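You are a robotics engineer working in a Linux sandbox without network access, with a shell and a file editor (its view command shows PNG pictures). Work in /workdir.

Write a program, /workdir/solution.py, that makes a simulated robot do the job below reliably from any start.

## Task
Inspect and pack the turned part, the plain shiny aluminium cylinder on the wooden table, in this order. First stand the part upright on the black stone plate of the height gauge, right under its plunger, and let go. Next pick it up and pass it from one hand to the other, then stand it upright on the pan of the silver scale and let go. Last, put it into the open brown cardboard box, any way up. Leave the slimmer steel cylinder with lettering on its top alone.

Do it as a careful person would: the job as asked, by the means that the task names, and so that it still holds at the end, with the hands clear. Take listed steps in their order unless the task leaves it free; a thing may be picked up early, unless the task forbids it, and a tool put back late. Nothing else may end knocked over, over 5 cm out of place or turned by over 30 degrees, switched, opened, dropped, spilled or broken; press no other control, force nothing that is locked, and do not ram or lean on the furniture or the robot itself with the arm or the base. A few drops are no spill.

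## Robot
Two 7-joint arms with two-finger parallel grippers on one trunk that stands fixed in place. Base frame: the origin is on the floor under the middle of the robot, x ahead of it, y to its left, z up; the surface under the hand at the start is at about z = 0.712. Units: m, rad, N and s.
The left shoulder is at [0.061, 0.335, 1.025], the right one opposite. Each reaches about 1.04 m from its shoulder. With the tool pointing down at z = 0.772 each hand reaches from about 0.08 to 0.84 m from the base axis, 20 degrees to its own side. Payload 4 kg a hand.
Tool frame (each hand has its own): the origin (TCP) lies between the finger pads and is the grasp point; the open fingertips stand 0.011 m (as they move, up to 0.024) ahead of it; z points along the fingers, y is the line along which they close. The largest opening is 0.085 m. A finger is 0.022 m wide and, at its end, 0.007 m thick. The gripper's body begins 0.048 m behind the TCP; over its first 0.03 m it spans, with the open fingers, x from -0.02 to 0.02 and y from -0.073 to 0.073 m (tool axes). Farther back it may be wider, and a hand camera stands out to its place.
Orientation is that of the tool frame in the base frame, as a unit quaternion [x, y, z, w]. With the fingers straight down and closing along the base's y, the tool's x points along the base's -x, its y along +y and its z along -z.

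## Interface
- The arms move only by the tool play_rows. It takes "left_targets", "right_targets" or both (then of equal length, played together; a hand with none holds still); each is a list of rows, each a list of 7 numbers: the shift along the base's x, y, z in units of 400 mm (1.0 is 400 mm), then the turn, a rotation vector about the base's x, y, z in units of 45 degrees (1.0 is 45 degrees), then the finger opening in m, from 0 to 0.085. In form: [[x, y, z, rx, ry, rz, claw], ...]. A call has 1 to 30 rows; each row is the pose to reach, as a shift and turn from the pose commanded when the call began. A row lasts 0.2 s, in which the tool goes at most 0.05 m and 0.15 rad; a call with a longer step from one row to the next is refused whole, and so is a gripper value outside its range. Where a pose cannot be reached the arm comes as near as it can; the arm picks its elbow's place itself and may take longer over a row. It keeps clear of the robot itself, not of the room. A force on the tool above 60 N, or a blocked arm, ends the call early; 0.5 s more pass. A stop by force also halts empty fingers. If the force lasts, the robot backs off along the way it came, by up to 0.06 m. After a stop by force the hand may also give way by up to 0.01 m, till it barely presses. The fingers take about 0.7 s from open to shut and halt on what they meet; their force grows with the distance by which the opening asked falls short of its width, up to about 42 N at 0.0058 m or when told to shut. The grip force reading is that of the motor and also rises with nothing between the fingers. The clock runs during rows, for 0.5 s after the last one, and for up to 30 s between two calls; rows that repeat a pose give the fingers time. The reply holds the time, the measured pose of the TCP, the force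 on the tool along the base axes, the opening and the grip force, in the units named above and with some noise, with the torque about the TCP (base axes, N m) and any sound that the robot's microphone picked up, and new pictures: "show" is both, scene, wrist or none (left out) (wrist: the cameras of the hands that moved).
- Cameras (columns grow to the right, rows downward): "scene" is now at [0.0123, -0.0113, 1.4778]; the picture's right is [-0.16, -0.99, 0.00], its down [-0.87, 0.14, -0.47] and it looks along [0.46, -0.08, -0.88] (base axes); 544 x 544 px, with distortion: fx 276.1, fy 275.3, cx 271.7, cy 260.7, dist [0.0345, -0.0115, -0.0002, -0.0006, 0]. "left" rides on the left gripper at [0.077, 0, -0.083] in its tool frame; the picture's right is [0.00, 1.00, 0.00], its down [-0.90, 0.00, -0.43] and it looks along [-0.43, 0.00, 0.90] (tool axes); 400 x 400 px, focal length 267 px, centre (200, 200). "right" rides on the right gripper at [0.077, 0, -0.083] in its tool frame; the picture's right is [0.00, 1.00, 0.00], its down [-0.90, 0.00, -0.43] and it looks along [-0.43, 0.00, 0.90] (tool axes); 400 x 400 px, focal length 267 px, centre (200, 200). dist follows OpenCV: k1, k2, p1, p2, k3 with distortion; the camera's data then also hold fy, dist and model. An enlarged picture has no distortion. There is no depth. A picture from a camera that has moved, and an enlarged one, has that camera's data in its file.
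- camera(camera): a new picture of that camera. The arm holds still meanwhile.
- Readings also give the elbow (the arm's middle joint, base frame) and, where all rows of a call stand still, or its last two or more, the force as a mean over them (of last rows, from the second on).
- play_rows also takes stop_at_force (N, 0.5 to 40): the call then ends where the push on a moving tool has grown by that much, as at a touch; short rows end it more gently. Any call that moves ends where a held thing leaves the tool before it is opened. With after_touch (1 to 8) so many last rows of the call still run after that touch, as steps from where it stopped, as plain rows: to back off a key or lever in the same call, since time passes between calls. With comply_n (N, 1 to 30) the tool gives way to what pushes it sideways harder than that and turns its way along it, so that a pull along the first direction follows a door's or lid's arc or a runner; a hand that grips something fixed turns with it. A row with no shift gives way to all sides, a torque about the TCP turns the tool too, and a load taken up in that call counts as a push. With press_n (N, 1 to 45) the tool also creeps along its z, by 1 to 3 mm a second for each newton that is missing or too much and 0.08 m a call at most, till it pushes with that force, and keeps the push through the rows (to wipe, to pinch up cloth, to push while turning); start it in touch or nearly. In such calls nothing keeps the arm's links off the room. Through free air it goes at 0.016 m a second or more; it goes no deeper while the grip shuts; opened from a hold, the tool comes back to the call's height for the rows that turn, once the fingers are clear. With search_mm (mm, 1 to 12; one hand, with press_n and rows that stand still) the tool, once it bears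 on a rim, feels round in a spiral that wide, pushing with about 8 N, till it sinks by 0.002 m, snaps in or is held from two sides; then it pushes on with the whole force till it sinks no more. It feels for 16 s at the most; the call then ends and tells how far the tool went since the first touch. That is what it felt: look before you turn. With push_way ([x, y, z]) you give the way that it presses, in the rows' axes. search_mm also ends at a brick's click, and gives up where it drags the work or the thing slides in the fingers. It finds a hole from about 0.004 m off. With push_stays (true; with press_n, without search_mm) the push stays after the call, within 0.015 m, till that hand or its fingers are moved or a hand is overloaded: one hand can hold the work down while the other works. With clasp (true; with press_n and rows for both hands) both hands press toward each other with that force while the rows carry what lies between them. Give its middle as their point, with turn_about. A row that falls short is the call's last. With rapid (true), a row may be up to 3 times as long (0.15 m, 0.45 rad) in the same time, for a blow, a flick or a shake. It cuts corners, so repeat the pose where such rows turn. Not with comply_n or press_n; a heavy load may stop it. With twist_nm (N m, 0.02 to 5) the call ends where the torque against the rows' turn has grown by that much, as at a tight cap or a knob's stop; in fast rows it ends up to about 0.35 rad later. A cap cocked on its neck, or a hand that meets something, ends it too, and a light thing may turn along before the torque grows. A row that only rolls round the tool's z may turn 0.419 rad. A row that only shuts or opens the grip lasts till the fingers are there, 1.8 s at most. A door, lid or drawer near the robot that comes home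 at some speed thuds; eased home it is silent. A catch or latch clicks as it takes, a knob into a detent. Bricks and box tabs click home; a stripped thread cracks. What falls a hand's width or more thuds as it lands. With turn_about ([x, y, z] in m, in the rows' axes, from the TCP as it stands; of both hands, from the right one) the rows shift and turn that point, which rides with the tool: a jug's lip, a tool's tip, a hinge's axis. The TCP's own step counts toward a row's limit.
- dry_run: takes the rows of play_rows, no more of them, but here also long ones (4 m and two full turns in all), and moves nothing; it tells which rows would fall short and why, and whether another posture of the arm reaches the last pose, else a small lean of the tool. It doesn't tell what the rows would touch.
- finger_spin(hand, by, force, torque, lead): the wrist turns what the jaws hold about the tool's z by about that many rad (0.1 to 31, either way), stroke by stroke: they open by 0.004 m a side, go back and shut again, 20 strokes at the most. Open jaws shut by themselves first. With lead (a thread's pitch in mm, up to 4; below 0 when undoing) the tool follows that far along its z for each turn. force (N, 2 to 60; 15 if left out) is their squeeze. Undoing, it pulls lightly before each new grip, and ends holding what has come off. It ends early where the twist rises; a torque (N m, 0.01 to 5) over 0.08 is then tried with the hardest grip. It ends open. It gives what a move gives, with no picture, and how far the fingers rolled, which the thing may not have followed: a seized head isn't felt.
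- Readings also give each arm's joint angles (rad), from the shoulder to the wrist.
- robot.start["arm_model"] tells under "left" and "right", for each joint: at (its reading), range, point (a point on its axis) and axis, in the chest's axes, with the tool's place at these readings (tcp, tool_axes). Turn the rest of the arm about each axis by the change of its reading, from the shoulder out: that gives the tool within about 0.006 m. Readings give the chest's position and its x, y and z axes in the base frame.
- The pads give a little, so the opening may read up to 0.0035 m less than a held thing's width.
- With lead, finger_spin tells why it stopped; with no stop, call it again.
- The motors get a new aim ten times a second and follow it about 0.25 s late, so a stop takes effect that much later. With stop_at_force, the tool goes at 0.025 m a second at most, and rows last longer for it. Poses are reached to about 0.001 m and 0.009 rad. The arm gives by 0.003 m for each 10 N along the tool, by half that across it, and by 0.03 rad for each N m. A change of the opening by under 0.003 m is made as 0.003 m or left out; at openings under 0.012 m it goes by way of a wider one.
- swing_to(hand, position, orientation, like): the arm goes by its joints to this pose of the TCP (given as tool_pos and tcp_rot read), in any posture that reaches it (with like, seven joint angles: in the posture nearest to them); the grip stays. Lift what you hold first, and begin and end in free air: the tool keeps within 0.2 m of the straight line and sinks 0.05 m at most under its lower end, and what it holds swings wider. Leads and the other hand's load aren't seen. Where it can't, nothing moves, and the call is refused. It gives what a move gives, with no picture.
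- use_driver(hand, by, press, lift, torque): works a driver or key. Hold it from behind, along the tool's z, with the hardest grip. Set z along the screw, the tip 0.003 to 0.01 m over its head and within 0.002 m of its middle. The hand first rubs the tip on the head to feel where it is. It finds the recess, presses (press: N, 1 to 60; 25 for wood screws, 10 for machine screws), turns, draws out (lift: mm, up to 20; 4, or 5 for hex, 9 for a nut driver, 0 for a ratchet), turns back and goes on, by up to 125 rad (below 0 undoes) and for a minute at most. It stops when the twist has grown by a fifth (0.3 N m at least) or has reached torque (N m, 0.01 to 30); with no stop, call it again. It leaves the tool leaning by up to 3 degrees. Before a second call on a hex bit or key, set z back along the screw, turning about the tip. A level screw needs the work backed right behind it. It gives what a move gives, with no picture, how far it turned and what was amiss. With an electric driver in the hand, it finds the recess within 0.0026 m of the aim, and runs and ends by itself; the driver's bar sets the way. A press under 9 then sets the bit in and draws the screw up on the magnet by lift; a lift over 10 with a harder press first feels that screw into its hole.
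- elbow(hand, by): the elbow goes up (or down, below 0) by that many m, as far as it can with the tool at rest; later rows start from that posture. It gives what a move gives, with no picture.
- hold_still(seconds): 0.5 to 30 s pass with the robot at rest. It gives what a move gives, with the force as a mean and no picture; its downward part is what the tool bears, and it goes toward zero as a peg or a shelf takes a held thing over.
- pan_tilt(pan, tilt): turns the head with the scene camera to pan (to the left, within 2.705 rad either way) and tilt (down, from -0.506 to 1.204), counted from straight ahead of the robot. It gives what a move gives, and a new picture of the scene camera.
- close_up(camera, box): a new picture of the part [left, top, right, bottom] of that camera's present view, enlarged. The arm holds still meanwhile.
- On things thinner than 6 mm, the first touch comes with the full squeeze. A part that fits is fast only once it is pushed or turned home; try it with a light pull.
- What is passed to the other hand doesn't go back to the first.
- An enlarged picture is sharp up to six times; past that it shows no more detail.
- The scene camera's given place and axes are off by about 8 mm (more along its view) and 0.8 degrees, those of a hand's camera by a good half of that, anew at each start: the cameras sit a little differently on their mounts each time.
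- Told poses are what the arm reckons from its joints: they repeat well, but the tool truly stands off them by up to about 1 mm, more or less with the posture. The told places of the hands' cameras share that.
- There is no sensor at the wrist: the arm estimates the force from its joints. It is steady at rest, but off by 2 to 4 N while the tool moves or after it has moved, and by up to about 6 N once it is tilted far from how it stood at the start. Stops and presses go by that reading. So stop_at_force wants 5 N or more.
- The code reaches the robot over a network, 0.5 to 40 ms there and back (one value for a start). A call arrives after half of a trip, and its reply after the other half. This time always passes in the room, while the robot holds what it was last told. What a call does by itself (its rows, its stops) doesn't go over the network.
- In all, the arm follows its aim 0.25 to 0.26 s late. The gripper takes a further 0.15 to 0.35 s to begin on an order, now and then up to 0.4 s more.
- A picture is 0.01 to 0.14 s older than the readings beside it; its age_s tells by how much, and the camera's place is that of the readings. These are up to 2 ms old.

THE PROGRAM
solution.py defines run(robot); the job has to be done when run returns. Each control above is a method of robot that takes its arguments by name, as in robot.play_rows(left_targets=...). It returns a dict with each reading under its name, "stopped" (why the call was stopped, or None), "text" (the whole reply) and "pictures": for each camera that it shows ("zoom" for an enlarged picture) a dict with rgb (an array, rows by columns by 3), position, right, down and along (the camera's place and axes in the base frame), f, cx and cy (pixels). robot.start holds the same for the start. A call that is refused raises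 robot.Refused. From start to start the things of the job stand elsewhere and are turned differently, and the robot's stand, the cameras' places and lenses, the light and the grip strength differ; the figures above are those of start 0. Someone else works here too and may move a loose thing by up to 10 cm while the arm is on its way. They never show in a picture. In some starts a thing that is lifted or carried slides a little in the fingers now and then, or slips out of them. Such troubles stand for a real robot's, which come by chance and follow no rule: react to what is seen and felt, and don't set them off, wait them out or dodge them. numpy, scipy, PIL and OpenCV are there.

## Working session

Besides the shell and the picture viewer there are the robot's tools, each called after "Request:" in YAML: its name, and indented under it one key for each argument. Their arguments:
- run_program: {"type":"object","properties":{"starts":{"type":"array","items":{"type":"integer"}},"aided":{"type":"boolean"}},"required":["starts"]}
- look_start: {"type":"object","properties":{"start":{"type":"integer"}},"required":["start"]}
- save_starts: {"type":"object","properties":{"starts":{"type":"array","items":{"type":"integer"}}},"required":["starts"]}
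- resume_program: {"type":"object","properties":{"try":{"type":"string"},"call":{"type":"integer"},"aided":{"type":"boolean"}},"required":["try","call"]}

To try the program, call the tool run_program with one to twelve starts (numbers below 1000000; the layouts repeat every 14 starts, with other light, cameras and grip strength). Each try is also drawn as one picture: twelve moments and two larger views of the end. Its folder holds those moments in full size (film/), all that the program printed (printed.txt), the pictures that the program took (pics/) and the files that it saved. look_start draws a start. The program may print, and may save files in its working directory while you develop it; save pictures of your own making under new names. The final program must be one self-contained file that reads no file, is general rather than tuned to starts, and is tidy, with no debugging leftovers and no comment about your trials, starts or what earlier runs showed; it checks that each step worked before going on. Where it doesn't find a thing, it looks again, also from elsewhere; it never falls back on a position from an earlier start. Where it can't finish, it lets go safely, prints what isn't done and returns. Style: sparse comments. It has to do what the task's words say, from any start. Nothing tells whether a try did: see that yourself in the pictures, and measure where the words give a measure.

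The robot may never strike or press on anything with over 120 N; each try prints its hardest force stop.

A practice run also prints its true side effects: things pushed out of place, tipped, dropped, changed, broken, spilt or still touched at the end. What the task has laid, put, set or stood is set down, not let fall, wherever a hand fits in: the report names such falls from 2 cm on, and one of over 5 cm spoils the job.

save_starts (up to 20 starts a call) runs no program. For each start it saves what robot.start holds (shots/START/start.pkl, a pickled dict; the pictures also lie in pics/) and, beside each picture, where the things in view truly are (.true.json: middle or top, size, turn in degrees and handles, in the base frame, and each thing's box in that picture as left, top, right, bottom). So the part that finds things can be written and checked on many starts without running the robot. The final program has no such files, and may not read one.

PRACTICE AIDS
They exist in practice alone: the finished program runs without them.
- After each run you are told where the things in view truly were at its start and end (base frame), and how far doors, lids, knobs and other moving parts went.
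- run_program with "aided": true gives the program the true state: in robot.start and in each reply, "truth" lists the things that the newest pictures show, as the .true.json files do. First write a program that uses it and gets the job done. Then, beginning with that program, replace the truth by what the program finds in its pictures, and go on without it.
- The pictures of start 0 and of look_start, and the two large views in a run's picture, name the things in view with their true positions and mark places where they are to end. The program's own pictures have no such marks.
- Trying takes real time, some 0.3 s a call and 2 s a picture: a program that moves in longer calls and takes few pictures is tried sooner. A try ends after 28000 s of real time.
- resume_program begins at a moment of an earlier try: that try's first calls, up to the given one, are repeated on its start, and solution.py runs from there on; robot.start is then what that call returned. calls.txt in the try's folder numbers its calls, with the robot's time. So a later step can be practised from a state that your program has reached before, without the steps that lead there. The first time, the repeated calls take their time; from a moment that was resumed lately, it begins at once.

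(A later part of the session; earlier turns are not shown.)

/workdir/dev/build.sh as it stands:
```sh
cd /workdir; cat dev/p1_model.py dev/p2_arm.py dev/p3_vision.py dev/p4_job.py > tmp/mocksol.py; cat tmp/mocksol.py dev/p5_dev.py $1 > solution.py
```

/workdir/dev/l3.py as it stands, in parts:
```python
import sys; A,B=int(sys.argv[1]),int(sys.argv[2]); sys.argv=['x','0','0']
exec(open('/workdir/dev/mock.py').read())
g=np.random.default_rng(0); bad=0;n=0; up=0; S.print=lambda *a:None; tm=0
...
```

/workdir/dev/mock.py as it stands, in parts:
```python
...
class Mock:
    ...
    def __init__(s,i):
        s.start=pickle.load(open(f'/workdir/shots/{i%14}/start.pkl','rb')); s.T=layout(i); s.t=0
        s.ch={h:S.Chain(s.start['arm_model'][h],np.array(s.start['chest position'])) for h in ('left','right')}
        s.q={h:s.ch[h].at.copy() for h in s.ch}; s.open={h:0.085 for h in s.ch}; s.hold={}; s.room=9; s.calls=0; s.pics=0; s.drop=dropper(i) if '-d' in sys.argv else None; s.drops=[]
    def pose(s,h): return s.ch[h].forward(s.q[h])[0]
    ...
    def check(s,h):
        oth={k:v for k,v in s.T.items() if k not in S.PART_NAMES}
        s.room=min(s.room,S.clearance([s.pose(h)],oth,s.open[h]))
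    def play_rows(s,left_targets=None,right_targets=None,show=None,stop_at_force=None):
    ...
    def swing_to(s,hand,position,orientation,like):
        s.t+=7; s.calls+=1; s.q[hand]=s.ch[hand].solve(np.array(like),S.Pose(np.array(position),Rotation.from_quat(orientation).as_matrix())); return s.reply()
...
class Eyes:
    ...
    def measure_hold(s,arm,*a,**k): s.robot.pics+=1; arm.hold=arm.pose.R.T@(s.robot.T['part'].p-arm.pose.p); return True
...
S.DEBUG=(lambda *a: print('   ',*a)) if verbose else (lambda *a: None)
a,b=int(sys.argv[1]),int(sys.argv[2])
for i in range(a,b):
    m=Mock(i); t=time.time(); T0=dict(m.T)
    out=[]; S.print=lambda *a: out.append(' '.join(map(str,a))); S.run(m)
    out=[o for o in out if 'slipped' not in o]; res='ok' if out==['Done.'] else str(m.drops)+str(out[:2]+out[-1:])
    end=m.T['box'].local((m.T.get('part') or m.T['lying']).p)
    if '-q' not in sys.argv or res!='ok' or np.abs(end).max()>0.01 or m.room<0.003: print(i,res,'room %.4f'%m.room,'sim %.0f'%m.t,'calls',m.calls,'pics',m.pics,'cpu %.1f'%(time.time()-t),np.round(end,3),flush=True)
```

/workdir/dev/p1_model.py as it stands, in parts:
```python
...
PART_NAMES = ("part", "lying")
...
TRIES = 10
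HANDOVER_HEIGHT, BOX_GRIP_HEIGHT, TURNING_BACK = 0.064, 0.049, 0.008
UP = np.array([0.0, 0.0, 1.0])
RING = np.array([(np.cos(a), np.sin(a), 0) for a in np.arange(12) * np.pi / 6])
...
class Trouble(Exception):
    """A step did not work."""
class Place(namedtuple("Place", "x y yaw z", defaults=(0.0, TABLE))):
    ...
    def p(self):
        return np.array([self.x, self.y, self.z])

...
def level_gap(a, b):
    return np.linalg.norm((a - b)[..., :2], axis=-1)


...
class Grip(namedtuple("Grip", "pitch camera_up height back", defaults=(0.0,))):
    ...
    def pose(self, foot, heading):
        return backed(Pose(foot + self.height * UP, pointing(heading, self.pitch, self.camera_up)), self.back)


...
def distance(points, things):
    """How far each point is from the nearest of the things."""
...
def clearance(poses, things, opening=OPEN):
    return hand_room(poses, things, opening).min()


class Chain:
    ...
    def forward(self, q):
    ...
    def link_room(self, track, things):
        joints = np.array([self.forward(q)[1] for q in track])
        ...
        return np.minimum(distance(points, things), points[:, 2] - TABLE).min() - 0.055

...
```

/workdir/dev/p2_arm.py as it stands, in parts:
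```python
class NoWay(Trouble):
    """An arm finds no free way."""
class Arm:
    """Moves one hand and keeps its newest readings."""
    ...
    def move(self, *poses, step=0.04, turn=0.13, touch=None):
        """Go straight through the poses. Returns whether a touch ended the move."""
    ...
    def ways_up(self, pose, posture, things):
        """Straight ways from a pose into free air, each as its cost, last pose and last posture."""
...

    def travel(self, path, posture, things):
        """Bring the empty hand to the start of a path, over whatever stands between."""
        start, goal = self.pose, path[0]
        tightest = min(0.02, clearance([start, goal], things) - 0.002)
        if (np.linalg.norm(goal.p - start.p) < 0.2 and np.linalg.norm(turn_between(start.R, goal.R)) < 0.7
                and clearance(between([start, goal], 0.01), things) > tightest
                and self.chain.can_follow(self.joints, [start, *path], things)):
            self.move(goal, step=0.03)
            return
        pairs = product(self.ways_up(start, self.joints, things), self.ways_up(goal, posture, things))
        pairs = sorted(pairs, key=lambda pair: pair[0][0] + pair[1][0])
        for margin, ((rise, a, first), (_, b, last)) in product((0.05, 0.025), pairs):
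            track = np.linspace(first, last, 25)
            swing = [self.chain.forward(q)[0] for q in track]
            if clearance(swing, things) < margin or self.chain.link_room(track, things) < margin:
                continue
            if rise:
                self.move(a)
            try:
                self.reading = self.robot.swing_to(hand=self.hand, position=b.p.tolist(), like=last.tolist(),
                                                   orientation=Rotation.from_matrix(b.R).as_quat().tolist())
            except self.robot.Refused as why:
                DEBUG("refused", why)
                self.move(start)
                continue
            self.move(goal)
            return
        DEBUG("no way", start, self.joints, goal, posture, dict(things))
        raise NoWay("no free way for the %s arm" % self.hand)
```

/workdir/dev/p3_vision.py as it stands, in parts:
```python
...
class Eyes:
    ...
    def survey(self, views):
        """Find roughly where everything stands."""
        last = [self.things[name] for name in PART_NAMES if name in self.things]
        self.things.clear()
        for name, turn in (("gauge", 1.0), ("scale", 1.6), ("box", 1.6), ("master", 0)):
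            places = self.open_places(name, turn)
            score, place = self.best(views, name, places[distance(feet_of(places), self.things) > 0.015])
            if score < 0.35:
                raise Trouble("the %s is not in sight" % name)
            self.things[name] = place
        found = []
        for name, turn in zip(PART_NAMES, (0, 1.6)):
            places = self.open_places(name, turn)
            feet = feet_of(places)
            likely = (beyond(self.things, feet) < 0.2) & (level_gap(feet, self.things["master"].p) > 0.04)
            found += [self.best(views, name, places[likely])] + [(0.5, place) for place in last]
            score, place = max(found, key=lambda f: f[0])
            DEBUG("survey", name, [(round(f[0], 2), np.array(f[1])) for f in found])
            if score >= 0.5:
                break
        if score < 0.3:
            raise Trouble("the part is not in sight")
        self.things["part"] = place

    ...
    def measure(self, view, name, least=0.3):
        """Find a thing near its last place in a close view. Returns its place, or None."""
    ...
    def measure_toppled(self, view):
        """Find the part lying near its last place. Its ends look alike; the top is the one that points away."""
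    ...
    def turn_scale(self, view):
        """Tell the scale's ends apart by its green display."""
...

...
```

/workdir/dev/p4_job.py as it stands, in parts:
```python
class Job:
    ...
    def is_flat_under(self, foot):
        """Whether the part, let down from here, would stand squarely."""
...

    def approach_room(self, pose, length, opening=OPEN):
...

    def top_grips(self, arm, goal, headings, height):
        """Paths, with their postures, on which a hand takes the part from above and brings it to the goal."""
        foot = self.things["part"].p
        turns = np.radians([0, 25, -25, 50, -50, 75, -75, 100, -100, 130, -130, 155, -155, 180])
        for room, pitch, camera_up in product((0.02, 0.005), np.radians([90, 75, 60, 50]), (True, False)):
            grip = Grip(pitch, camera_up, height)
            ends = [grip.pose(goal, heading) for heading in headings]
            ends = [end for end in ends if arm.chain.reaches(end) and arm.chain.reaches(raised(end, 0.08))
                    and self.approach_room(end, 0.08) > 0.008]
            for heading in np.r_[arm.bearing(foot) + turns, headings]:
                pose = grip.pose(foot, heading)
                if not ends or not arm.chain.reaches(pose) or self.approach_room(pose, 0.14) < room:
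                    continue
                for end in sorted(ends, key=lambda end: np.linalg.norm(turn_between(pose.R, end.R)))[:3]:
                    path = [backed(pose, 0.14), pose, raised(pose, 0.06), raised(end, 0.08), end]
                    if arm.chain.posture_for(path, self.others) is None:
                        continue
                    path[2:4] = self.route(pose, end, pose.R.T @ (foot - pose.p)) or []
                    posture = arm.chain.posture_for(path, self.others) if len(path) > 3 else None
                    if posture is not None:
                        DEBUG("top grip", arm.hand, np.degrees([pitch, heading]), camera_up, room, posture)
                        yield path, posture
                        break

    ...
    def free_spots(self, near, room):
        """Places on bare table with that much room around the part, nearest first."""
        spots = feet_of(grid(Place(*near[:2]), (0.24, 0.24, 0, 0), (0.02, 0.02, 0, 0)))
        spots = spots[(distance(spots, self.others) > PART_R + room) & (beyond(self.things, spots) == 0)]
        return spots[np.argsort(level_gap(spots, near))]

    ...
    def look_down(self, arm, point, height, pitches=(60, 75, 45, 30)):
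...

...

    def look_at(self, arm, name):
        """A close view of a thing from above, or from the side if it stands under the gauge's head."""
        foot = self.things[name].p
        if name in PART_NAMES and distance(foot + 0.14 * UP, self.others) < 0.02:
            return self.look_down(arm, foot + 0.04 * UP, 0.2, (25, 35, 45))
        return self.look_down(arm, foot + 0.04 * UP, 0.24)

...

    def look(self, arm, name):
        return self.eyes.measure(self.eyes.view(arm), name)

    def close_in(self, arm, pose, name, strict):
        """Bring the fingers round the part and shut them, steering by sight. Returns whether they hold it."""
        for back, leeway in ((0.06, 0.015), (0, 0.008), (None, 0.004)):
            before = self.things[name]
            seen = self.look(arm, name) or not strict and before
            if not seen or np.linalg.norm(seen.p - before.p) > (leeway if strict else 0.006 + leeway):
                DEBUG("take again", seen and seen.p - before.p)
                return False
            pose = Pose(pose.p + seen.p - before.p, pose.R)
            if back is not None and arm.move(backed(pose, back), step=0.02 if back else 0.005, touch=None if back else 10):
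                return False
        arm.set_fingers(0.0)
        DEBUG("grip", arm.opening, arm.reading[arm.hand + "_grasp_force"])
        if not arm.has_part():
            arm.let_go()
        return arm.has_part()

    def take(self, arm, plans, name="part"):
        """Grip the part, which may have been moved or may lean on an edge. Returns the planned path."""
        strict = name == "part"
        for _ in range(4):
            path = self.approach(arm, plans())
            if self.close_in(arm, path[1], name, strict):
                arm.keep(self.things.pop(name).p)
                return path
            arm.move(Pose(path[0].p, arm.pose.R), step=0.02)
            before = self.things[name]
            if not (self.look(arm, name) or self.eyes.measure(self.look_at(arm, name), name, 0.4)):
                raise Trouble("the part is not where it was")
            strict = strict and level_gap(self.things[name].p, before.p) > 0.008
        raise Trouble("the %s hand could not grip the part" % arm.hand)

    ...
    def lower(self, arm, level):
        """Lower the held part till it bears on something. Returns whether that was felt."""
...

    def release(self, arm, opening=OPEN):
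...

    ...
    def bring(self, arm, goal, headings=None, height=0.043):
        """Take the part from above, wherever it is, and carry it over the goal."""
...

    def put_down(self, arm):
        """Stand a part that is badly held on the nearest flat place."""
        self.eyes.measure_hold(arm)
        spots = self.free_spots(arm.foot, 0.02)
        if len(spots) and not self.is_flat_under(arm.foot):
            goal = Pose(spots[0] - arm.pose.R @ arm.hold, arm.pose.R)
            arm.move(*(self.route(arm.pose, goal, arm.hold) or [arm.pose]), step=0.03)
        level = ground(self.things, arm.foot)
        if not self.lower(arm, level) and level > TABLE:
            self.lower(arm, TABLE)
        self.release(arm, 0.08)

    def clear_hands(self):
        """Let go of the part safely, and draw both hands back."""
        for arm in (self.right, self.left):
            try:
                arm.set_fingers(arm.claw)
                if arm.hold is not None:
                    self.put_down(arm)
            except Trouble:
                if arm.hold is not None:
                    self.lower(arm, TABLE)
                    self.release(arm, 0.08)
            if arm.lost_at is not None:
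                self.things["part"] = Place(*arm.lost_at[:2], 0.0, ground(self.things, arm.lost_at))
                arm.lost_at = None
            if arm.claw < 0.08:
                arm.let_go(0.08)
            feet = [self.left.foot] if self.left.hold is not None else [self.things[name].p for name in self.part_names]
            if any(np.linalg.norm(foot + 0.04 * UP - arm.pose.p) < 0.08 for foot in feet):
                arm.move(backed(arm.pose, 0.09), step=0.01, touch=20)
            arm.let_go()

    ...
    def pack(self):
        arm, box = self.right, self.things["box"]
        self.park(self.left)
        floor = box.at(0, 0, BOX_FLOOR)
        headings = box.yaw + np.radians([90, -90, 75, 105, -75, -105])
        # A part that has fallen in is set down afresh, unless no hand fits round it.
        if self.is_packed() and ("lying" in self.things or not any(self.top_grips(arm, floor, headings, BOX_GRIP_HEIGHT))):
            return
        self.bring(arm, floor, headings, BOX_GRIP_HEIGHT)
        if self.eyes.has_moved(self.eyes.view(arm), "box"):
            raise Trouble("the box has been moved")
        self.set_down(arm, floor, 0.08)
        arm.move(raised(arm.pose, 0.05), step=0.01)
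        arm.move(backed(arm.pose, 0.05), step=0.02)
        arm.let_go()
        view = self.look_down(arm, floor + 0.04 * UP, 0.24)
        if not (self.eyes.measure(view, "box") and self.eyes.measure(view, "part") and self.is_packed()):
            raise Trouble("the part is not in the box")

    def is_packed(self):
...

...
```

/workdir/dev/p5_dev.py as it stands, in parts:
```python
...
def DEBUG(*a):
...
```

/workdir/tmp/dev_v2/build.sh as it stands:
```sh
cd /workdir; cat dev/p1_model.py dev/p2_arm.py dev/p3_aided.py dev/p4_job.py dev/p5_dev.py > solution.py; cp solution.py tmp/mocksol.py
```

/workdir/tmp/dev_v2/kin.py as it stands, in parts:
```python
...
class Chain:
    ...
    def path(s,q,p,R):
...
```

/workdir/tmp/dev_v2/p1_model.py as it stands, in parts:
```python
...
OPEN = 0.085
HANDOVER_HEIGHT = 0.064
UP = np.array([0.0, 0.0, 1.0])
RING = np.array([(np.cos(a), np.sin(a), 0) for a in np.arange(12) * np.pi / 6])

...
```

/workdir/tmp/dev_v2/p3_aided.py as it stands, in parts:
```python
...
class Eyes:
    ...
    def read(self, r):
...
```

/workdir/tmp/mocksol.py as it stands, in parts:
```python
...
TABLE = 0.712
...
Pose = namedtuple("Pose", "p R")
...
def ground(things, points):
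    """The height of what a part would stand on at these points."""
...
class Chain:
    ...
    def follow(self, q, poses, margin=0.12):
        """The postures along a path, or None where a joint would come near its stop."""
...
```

View /workdir/tmp/a.png

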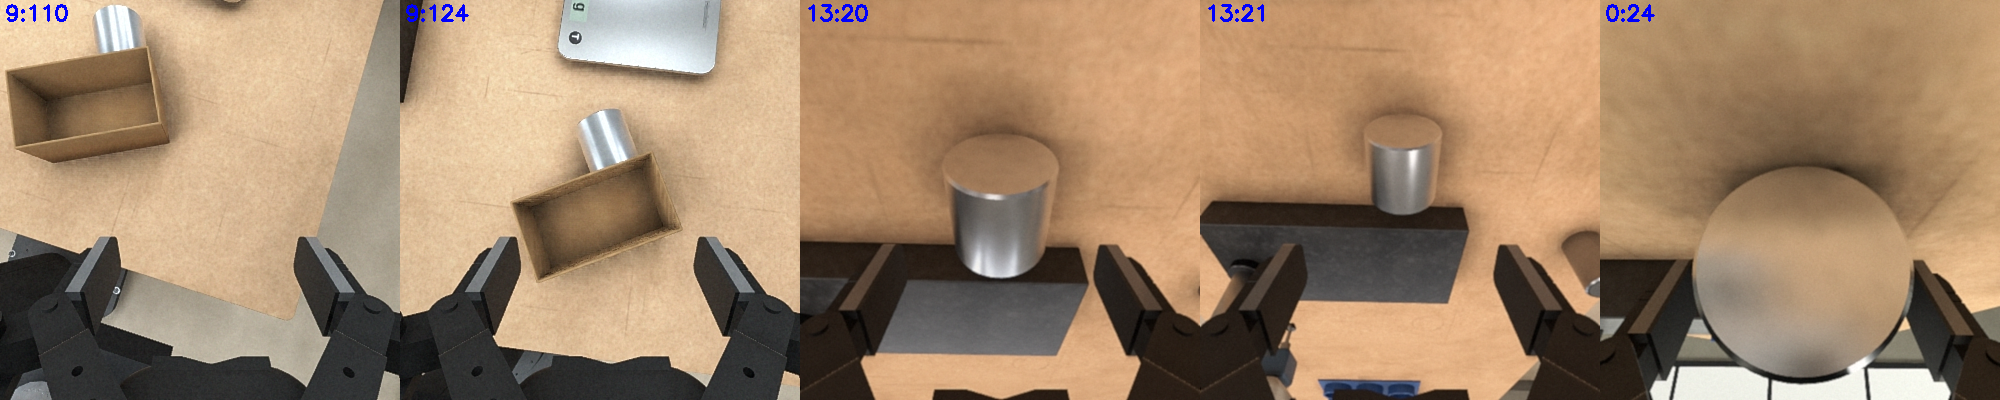

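```bash
cd /workdir; python3 - <<'EOF'
s=open('dev/p4_job.py').read()
a=s.index('    def look_at(self, arm, name):'); b=s.index('    def look(self, arm, name):')
s=s[:a]+'''    def views_of(self, arm, name):
        """Close views of a thing, one by one: from above, or from the side if it stands under the gauge's head."""
        foot = self.things[name].p
        hidden = name in PART_NAMES and distance(foot + 0.14 * UP, self.others) < 0.02
        for pitches in [(25, 35, 45), (40, 15)] if hidden else [(60, 75, 45, 30), (90, 40)]:
            yield self.look_down(arm, foot + 0.04 * UP, 0.24, pitches)

    def inspect(self, arm, name):
        """Measure a thing from close by, and rule its place out if it is not there."""
        with suppress(NoWay):
            for view in self.views_of(arm, name):
                if self.eyes.measure(view, name, 0.4) or name == "part" and self.eyes.measure_toppled(view):
                    return self.eyes.turn_scale(view) if name == "scale" else None
        self.eyes.ruled_out.append((name, self.things.pop(name)))
        raise Trouble("the %s is not where it seemed to be" % name)

'''+s[b:]
s=s.replace("self.eyes.measure(self.look_at(arm, name), name, 0.4)):","any(self.eyes.measure(view, name, 0.4) for view in self.views_of(arm, name))):")
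s=s.replace('''            seen = self.look(arm, name) or not strict and before
            if not seen or np.linalg.norm(seen.p - before.p) > (leeway if strict else 0.006 + leeway):
                DEBUG("take again", seen and seen.p - before.p)
                return False
''','''            seen = self.look(arm, name)
            if not seen or np.linalg.norm(seen.p - before.p) > leeway:
                DEBUG("take again", strict, seen and seen.p - before.p)
                if strict:
                    return False
                seen = self.things[name] = before
''')
s=s.replace('''            if self.close_in(arm, path[1], name, strict):''','''            planned = self.things[name]
            if self.close_in(arm, path[1], name, strict):''')
s=s.replace('''            before = self.things[name]
            if not (self.look(arm, name) or any(''','''            self.things[name] = planned
            if not (self.look(arm, name) or any(''')
s=s.replace("strict = strict and level_gap(self.things[name].p, before.p) > 0.008","strict = name == \"part\" and level_gap(self.things[name].p, planned.p) > 0.012")
s=s.replace('''        # A part that has fallen in is set down afresh, unless no hand fits round it.
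        if self.is_packed() and ("lying" in self.things or not any(self.top_grips(arm, floor, headings, BOX_GRIP_HEIGHT))):
            return
        self.bring(arm, floor, headings, BOX_GRIP_HEIGHT)
''','''        height = 0.058 if self.is_packed() else 0.049
        if self.is_packed() and ("lying" in self.things or not any(self.top_grips(arm, floor, headings, height))):
            print("The part is in the box as it fell; no hand fits round it.")
            return
        self.bring(arm, floor, headings, height)
''')
s=s.replace("product((0.02, 0.005), np.radians([90, 75, 60, 50]), (True, False))","product((0.02, 0.004), np.radians([90, 75, 60, 50]), (True, False))")
open('dev/p4_job.py','w').write(s)
s=open('dev/p1_model.py').read()
s=s.replace("HANDOVER_HEIGHT, BOX_GRIP_HEIGHT, TURNING_BACK = 0.064, 0.049, 0.008\n","HANDOVER_HEIGHT = 0.064\nTURNING_BACK = 0.008\n")
open('dev/p1_model.py','w').write(s)
s=open('dev/p3_vision.py').read()
s=s.replace("[(0.5, place) for place in last]","[(0.55, place) for place in last]")
open('dev/p3_vision.py','w').write(s)
s=open('dev/p2_arm.py').read()
a=s.index('        pairs = product(self.ways_up(')
s=s[:a]+'''        for out, end, like in islice(self.swings(start, goal, posture, things), 4):
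            if out is not start:
                self.move(out)
            try:
                self.reading = self.robot.swing_to(hand=self.hand, position=end.p.tolist(), like=like.tolist(),
                                                   orientation=Rotation.from_matrix(end.R).as_quat().tolist())
            except self.robot.Refused as why:
                DEBUG("refused", why)
                self.move(start)
                continue
            self.move(goal)
            return
        DEBUG("no way", start, self.joints, goal, posture, dict(things))
        raise NoWay("no free way for the %s arm" % self.hand)
'''
s=s.replace('''    def travel(self, path, posture, things):''','''    def swings(self, start, goal, posture, things):
        """Free swings between the ways up from two poses, each as its first pose, last pose and last posture."""
        pairs = product(self.ways_up(start, self.joints, things), self.ways_up(goal, posture, things))
        pairs = sorted(pairs, key=lambda pair: pair[0][0] + pair[1][0])
        for margin, ((_, out, first), (_, end, last)) in product((0.05, 0.025), pairs):
            track = np.linspace(first, last, 25)
            swing = [self.chain.forward(q)[0] for q in track]
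            if clearance(swing, things) > margin and self.chain.link_room(track, things) > margin:
                yield out, end, last

    def travel(self, path, posture, things):''')
open('dev/p2_arm.py','w').write(s)
EOF
cat > dev/sab3.py <<'EOF'

def hook(job):
    g=np.random.default_rng(int(abs(job.left.pose.p@[1e4,3e4,7e4])+job.robot.start['pictures']['scene']['f']*10))
    import inspect
    play=Arm.play; st={'n':0,'next':int(g.integers(2,26)),'left':4}
    def sab(arm,rows,**k):
        r=play(arm,rows,**k)
        fs=[x.function for x in inspect.stack()]
        if st['left'] and not {'clear_hands','look_round','withdraw'}&set(fs):
            st['n']+=1
            if st['n']>=st['next']:
                st.update(n=0,next=int(g.integers(6,26)),left=st['left']-1)
                print('INJECT',fs[1:5]); DEBUG('INJECT',fs[1:5]); raise Trouble('injected')
        return r
    Arm.play=sab
EOF
sh dev/build.sh dev/sab3.py
python3 - <<'EOF'
s=open('/workdir/dev/mock.py').read()
s=s.replace("a,b=int(sys.argv[1])","""if '-i' in sys.argv:
    import inspect
    _play=S.Arm.play; ST={}
    def sab(arm,rows,**k):
        r=_play(arm,rows,**k); fs=[]; f=sys._getframe()
        while f: fs.append(f.f_code.co_name); f=f.f_back
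        if ST['left'] and not {'clear_hands','look_round','withdraw'}&set(fs):
            ST['n']+=1
            if ST['n']>=ST['next']:
                ST.update(n=0,next=int(ST['g'].integers(6,26)),left=ST['left']-1); arm.robot.drops.append(fs[1:5]); raise S.Trouble('slipped (injected)')
        return r
    S.Arm.play=sab
a,b=int(sys.argv[1])""").replace("m=Mock(i); t=time.time(); T0=dict(m.T)","m=Mock(i); t=time.time(); T0=dict(m.T)\n    if '-i' in sys.argv: g=np.random.default_rng(i); ST.update(g=g,n=0,next=int(g.integers(2,26)),left=4)")
open('/workdir/dev/mock.py','w').write(s)
EOF
(OMP_NUM_THREADS=1 python3 dev/mock.py 0 40 -i -q > tmp/m1.txt 2>&1 &  OMP_NUM_THREADS=1 python3 dev/mock.py 0 40 -d -q > tmp/m2.txt 2>&1; wait); cat tmp/m1.txt tmp/m2.txt | cut -c1-650
```

```text
1 ok room -0.0312 sim 565 calls 236 pics 105 cpu 8.3 [-0.    -0.     0.004]
2 ok room 0.0016 sim 581 calls 237 pics 104 cpu 7.4 [0.    0.    0.004]
3 ok room 0.0015 sim 559 calls 224 pics 97 cpu 7.2 [ 0.    -0.     0.004]
4 ok room -0.0178 sim 601 calls 252 pics 111 cpu 8.2 [-0.    -0.     0.004]
5 ok room -0.0098 sim 591 calls 247 pics 109 cpu 7.9 [0.    0.    0.004]
6 ok room -0.0312 sim 581 calls 244 pics 109 cpu 7.3 [-0.    -0.     0.004]
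8 ok room -0.0252 sim 592 calls 254 pics 117 cpu 7.8 [ 0.    -0.     0.004]
9 ok room -0.0252 sim 565 calls 242 pics 109 cpu 8.4 [0.    0.    0.004]
10 ok room -0.0087 sim 582 calls 252 pics 116 cpu 7.1 [-0.    -0.     0.004]
11 ok room -0.0252 sim 545 calls 220 pics 93 cpu 6.5 [0.    0.    0.004]
15 ok room -0.0273 sim 578 calls 240 pics 106 cpu 8.4 [-0.     0.     0.004]
16 ok room 0.0015 sim 605 calls 258 pics 117 cpu 7.7 [0.    0.    0.004]
17 ok room -0.0143 sim 587 calls 246 pics 109 cpu 7.1 [-0.    -0.     0.004]
18 ok room -0.0178 sim 591 calls 240 pics 106 cpu 8.0 [-0.    -0.     0.004]
19 ok room -0.0312 sim 619 calls 260 pics 114 cpu 8.6 [0.    0.    0.004]
20 ok room -0.0113 sim 580 calls 247 pics 110 cpu 7.1 [ 0.    -0.     0.004]
21 ok room -0.0278 sim 525 calls 218 pics 96 cpu 9.8 [ 0.    -0.     0.004]
27 ok room -0.0158 sim 547 calls 223 pics 98 cpu 7.7 [-0.    -0.     0.004]
29 ok room -0.0312 sim 562 calls 230 pics 100 cpu 7.6 [ 0.    -0.     0.004]
30 ok room 0.0016 sim 524 calls 215 pics 95 cpu 6.5 [-0.    -0.     0.004]
33 ok room -0.0097 sim 591 calls 253 pics 115 cpu 8.4 [0.    0.    0.004]
36 ok room -0.0253 sim 524 calls 215 pics 96 cpu 6.7 [ 0.    -0.     0.004]
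37 ok room -0.0252 sim 497 calls 220 pics 100 cpu 6.5 [ 0.    -0.     0.004]
38 ok room -0.0087 sim 533 calls 223 pics 100 cpu 6.3 [ 0.    -0.     0.004]
36 [('left', 'gauge')]['Trouble: the left hand finds no grip on the part', 'Trouble: the left hand finds no grip on the part', 'Not done: the part was not passed to the other hand, nor stood on the scale, nor put into the box'] room 0.0101 sim 679 calls 224 pics 73 cpu 9.2 [-0.198  0.291  0.   ]
```

```bash
cd /workdir; python3 - <<'EOF'
s=open('/workdir/dev/mock.py').read()
s=s.replace("        s.room=min(s.room,S.clearance([s.pose(h)],oth,s.open[h]))","""        c=S.clearance([s.pose(h)],oth,s.open[h])
        if c<min(s.room,0.003):
            fs=[]; f=sys._getframe()
            while f: fs.append(f.f_code.co_name); f=f.f_back
            s.why=(h,[x for x in fs[2:9] if x not in('sab','play','move')],min(oth,key=lambda k:S.clearance([s.pose(h)],{k:oth[k]},s.open[h])),s.drops[-1:])
        s.room=min(s.room,c)""").replace("s.drops=[]","s.drops=[]; s.why=''").replace("np.round(end,3),flush","np.round(end,3),m.why,flush")
open('/workdir/dev/mock.py','w').write(s)
EOF
(OMP_NUM_THREADS=1 python3 dev/mock.py 0 12 -i -q > tmp/m1.txt 2>&1 &  OMP_NUM_THREADS=1 python3 dev/mock.py 12 24 -i -q > tmp/m2.txt 2>&1; wait); cat tmp/m1.txt tmp/m2.txt | cut -c1-650
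```

```text
1 ok room -0.0312 sim 565 calls 236 pics 105 cpu 8.4 [-0.    -0.     0.004] ('left', ['lower', 'put_down', 'clear_hands', 'attempt'], 'gauge', [['move', 'carry', 'hand_over', 'attempt']])
2 ok room 0.0016 sim 581 calls 237 pics 104 cpu 6.9 [0.    0.    0.004] ('left', ['lower', 'put_down', 'clear_hands', 'attempt'], 'gauge', [['move', 'hand_over', 'attempt', 'run']])
3 ok room 0.0015 sim 559 calls 224 pics 97 cpu 7.1 [ 0.    -0.     0.004] ('left', ['lower', 'put_down', 'clear_hands', 'attempt'], 'gauge', [['move', 'carry', 'hand_over', 'attempt']])
4 ok room -0.0178 sim 601 calls 252 pics 111 cpu 8.0 [-0.    -0.     0.004] ('left', ['set_fingers', 'let_go', 'release', 'put_down', 'clear_hands'], 'gauge', [['move', 'carry', 'hand_over', 'attempt']])
5 ok room -0.0098 sim 591 calls 247 pics 109 cpu 8.0 [0.    0.    0.004] ('left', ['lower', 'put_down', 'clear_hands', 'attempt'], 'gauge', [['set_fingers', 'hand_over', 'attempt', 'run']])
6 ok room -0.0312 sim 581 calls 244 pics 109 cpu 7.7 [-0.    -0.     0.004] ('left', ['lower', 'put_down', 'clear_hands', 'attempt'], 'gauge', [['move', 'carry', 'hand_over', 'attempt']])
8 ok room -0.0252 sim 592 calls 254 pics 117 cpu 8.4 [ 0.    -0.     0.004] ('left', ['lower', 'put_down', 'clear_hands', 'attempt'], 'gauge', [['move', 'hand_over', 'attempt', 'run']])
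9 ok room -0.0252 sim 565 calls 242 pics 109 cpu 8.7 [0.    0.    0.004] ('left', ['lower', 'put_down', 'clear_hands', 'attempt'], 'gauge', [['move', 'hand_over', 'attempt', 'run']])
10 ok room -0.0087 sim 582 calls 252 pics 116 cpu 7.5 [-0.    -0.     0.004] ('left', ['lower', 'put_down', 'clear_hands', 'attempt'], 'gauge', [['move', 'carry', 'hand_over', 'attempt']])
11 ok room -0.0252 sim 545 calls 220 pics 93 cpu 7.0 [0.    0.    0.004] ('left', ['lower', 'put_down', 'clear_hands', 'attempt'], 'gauge', [['set_fingers', 'hand_over', 'attempt', 'run']])
15 ok room -0.0273 sim 578 calls 240 pics 106 cpu 8.2 [-0.     0.     0.004] ('left', ['clear_hands', 'attempt', 'run', '<module>'], 'gauge', [['move', 'hand_over', 'attempt', 'run']])
16 ok room 0.0015 sim 605 calls 258 pics 117 cpu 7.7 [0.    0.    0.004] ('left', ['lower', 'put_down', 'clear_hands', 'attempt'], 'gauge', [['move', 'carry', 'hand_over', 'attempt']])
17 ok room -0.0143 sim 587 calls 246 pics 109 cpu 7.4 [-0.    -0.     0.004] ('left', ['set_fingers', 'let_go', 'release', 'put_down', 'clear_hands'], 'gauge', [['move', 'carry', 'hand_over', 'attempt']])
18 ok room -0.0178 sim 591 calls 240 pics 106 cpu 8.5 [-0.    -0.     0.004] ('left', ['clear_hands', 'attempt', 'run', '<module>'], 'gauge', [['move', 'carry', 'hand_over', 'attempt']])
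19 ok room -0.0312 sim 619 calls 260 pics 114 cpu 9.3 [0.    0.    0.004] ('left', ['lower', 'put_down', 'clear_hands', 'attempt'], 'gauge', [['move', 'carry', 'hand_over', 'attempt']])
20 ok room -0.0113 sim 580 calls 247 pics 110 cpu 8.2 [ 0.    -0.     0.004] ('left', ['lower', 'put_down', 'clear_hands', 'attempt'], 'gauge', [['move', 'carry', 'hand_over', 'attempt']])
21 ok room -0.0278 sim 525 calls 218 pics 96 cpu 10.6 [ 0.    -0.     0.004] ('left', ['clear_hands', 'attempt', 'run', '<module>'], 'gauge', [['set_fingers', 'hand_over', 'attempt', 'run']])
```

```bash
cd /workdir; python3 - <<'EOF'
s=open('dev/p4_job.py').read()
a=s.index('    def put_down(self, arm):'); b=s.index('    def clear_hands(self):')
s=s[:a]+'''    def put_down(self, arm):
        """Stand a part that is badly held on the nearest flat place that has room for the hand."""
        self.eyes.measure_hold(arm)
        start, foot = arm.pose, arm.foot
        below = [np.r_[foot[:2], ground(self.things, foot)]] if self.is_flat_under(foot) else []
        for spot in below + list(self.free_spots(foot, 0.02)):
            goal = Pose(start.p + spot - foot, start.R)
            if self.approach_room(goal, 0.09, 0.08) > 0.002:
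                route = self.route(start, goal, arm.hold) if level_gap(spot, foot) > 0 else [start]
                if route and arm.chain.follow(arm.joints, [start, *route, goal], 0):
                    arm.move(*route, step=0.03)
                    break
        level = ground(self.things, arm.foot)
        if not self.lower(arm, level) and level > TABLE:
            self.lower(arm, TABLE)
        self.release(arm, 0.08)

'''+s[b:]
s=s.replace("(0.24, 0.24, 0, 0), (0.02, 0.02, 0, 0)))\n        spots = spots[(dist","(0.24, 0.24, 0, 0), (0.02, 0.02, 0, 0)))\n        spots = spots[(dist")
open('dev/p4_job.py','w').write(s)
EOF
sh dev/build.sh dev/sab3.py
(OMP_NUM_THREADS=1 python3 dev/mock.py 0 35 -i -q > tmp/m1.txt 2>&1 &  OMP_NUM_THREADS=1 python3 dev/mock.py 35 70 -i -q > tmp/m2.txt 2>&1; wait); cat tmp/m1.txt tmp/m2.txt | cut -c1-650
```

```text
2 ok room 0.0016 sim 582 calls 239 pics 104 cpu 7.8 [0.    0.    0.004] ('left', ['lower', 'put_down', 'clear_hands', 'attempt'], 'gauge', [['move', 'hand_over', 'attempt', 'run']])
3 ok room 0.0015 sim 559 calls 225 pics 97 cpu 7.8 [ 0.    -0.     0.004] ('left', ['lower', 'put_down', 'clear_hands', 'attempt'], 'gauge', [['move', 'carry', 'hand_over', 'attempt']])
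6 ok room 0.0019 sim 575 calls 245 pics 109 cpu 7.6 [-0.    -0.     0.004] ('left', ['lower', 'put_down', 'clear_hands', 'attempt'], 'gauge', [['move', 'carry', 'hand_over', 'attempt']])
8 ok room 0.0022 sim 595 calls 258 pics 118 cpu 8.5 [ 0.    -0.     0.004] ('left', ['clear_hands', 'attempt', 'run', '<module>'], 'gauge', [['move', 'carry', 'hand_over', 'attempt']])
9 ok room 0.0018 sim 575 calls 248 pics 110 cpu 9.2 [0.    0.    0.004] ('left', ['lower', 'put_down', 'clear_hands', 'attempt'], 'gauge', [['move', 'hand_over', 'attempt', 'run']])
10 ok room 0.0011 sim 585 calls 255 pics 116 cpu 8.1 [-0.    -0.     0.004] ('left', ['clear_hands', 'attempt', 'run', '<module>'], 'gauge', [['move', 'carry', 'hand_over', 'attempt']])
16 ok room 0.0015 sim 608 calls 261 pics 117 cpu 7.4 [0.    0.    0.004] ('left', ['lower', 'put_down', 'clear_hands', 'attempt'], 'gauge', [['move', 'carry', 'hand_over', 'attempt']])
18 ok room 0.0022 sim 579 calls 240 pics 106 cpu 7.1 [-0.    -0.     0.004] ('left', ['lower', 'put_down', 'clear_hands', 'attempt'], 'gauge', [['move', 'carry', 'hand_over', 'attempt']])
19 ok room 0.0015 sim 616 calls 263 pics 116 cpu 8.0 [0.    0.    0.004] ('left', ['clear_hands', 'attempt', 'run', '<module>'], 'gauge', [['move', 'carry', 'hand_over', 'attempt']])
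30 ok room 0.0016 sim 525 calls 217 pics 95 cpu 5.8 [-0.    -0.     0.004] ('left', ['lower', 'put_down', 'clear_hands', 'attempt'], 'gauge', [['set_fingers', 'hand_over', 'attempt', 'run']])
36 ok room 0.0023 sim 526 calls 218 pics 97 cpu 7.0 [ 0.    -0.     0.004] ('left', ['clear_hands', 'attempt', 'run', '<module>'], 'gauge', [['move', 'hand_over', 'attempt', 'run']])
37 ok room 0.0018 sim 504 calls 222 pics 99 cpu 7.3 [ 0.    -0.     0.004] ('left', ['lower', 'put_down', 'clear_hands', 'attempt'], 'gauge', [['move', 'hand_over', 'attempt', 'run']])
38 ok room 0.0012 sim 536 calls 226 pics 100 cpu 7.4 [ 0.    -0.     0.004] ('left', ['lower', 'put_down', 'clear_hands', 'attempt'], 'gauge', [['move', 'carry', 'hand_over', 'attempt']])
40 ok room 0.0013 sim 548 calls 232 pics 103 cpu 9.7 [-0.    -0.     0.004] ('left', ['lower', 'put_down', 'clear_hands', 'attempt'], 'gauge', [['move', 'hand_over', 'attempt', 'run']])
50 ok room 0.0023 sim 564 calls 240 pics 106 cpu 6.8 [-0.    -0.     0.004] ('left', ['clear_hands', 'attempt', 'run', '<module>'], 'gauge', [['move', 'hand_over', 'attempt', 'run']])
51 ok room 0.0018 sim 578 calls 250 pics 111 cpu 8.1 [ 0.    -0.     0.004] ('left', ['lower', 'put_down', 'clear_hands', 'attempt'], 'gauge', [['move', 'carry', 'hand_over', 'attempt']])
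54 ok room 0.0014 sim 525 calls 214 pics 91 cpu 8.6 [-0.     0.     0.004] ('left', ['lower', 'put_down', 'clear_hands', 'attempt'], 'gauge', [['move', 'hand_over', 'attempt', 'run']])
59 ok room 0.0015 sim 559 calls 236 pics 103 cpu 6.2 [ 0.    -0.     0.004] ('left', ['lower', 'put_down', 'clear_hands', 'attempt'], 'gauge', [['move', 'carry', 'hand_over', 'attempt']])
```

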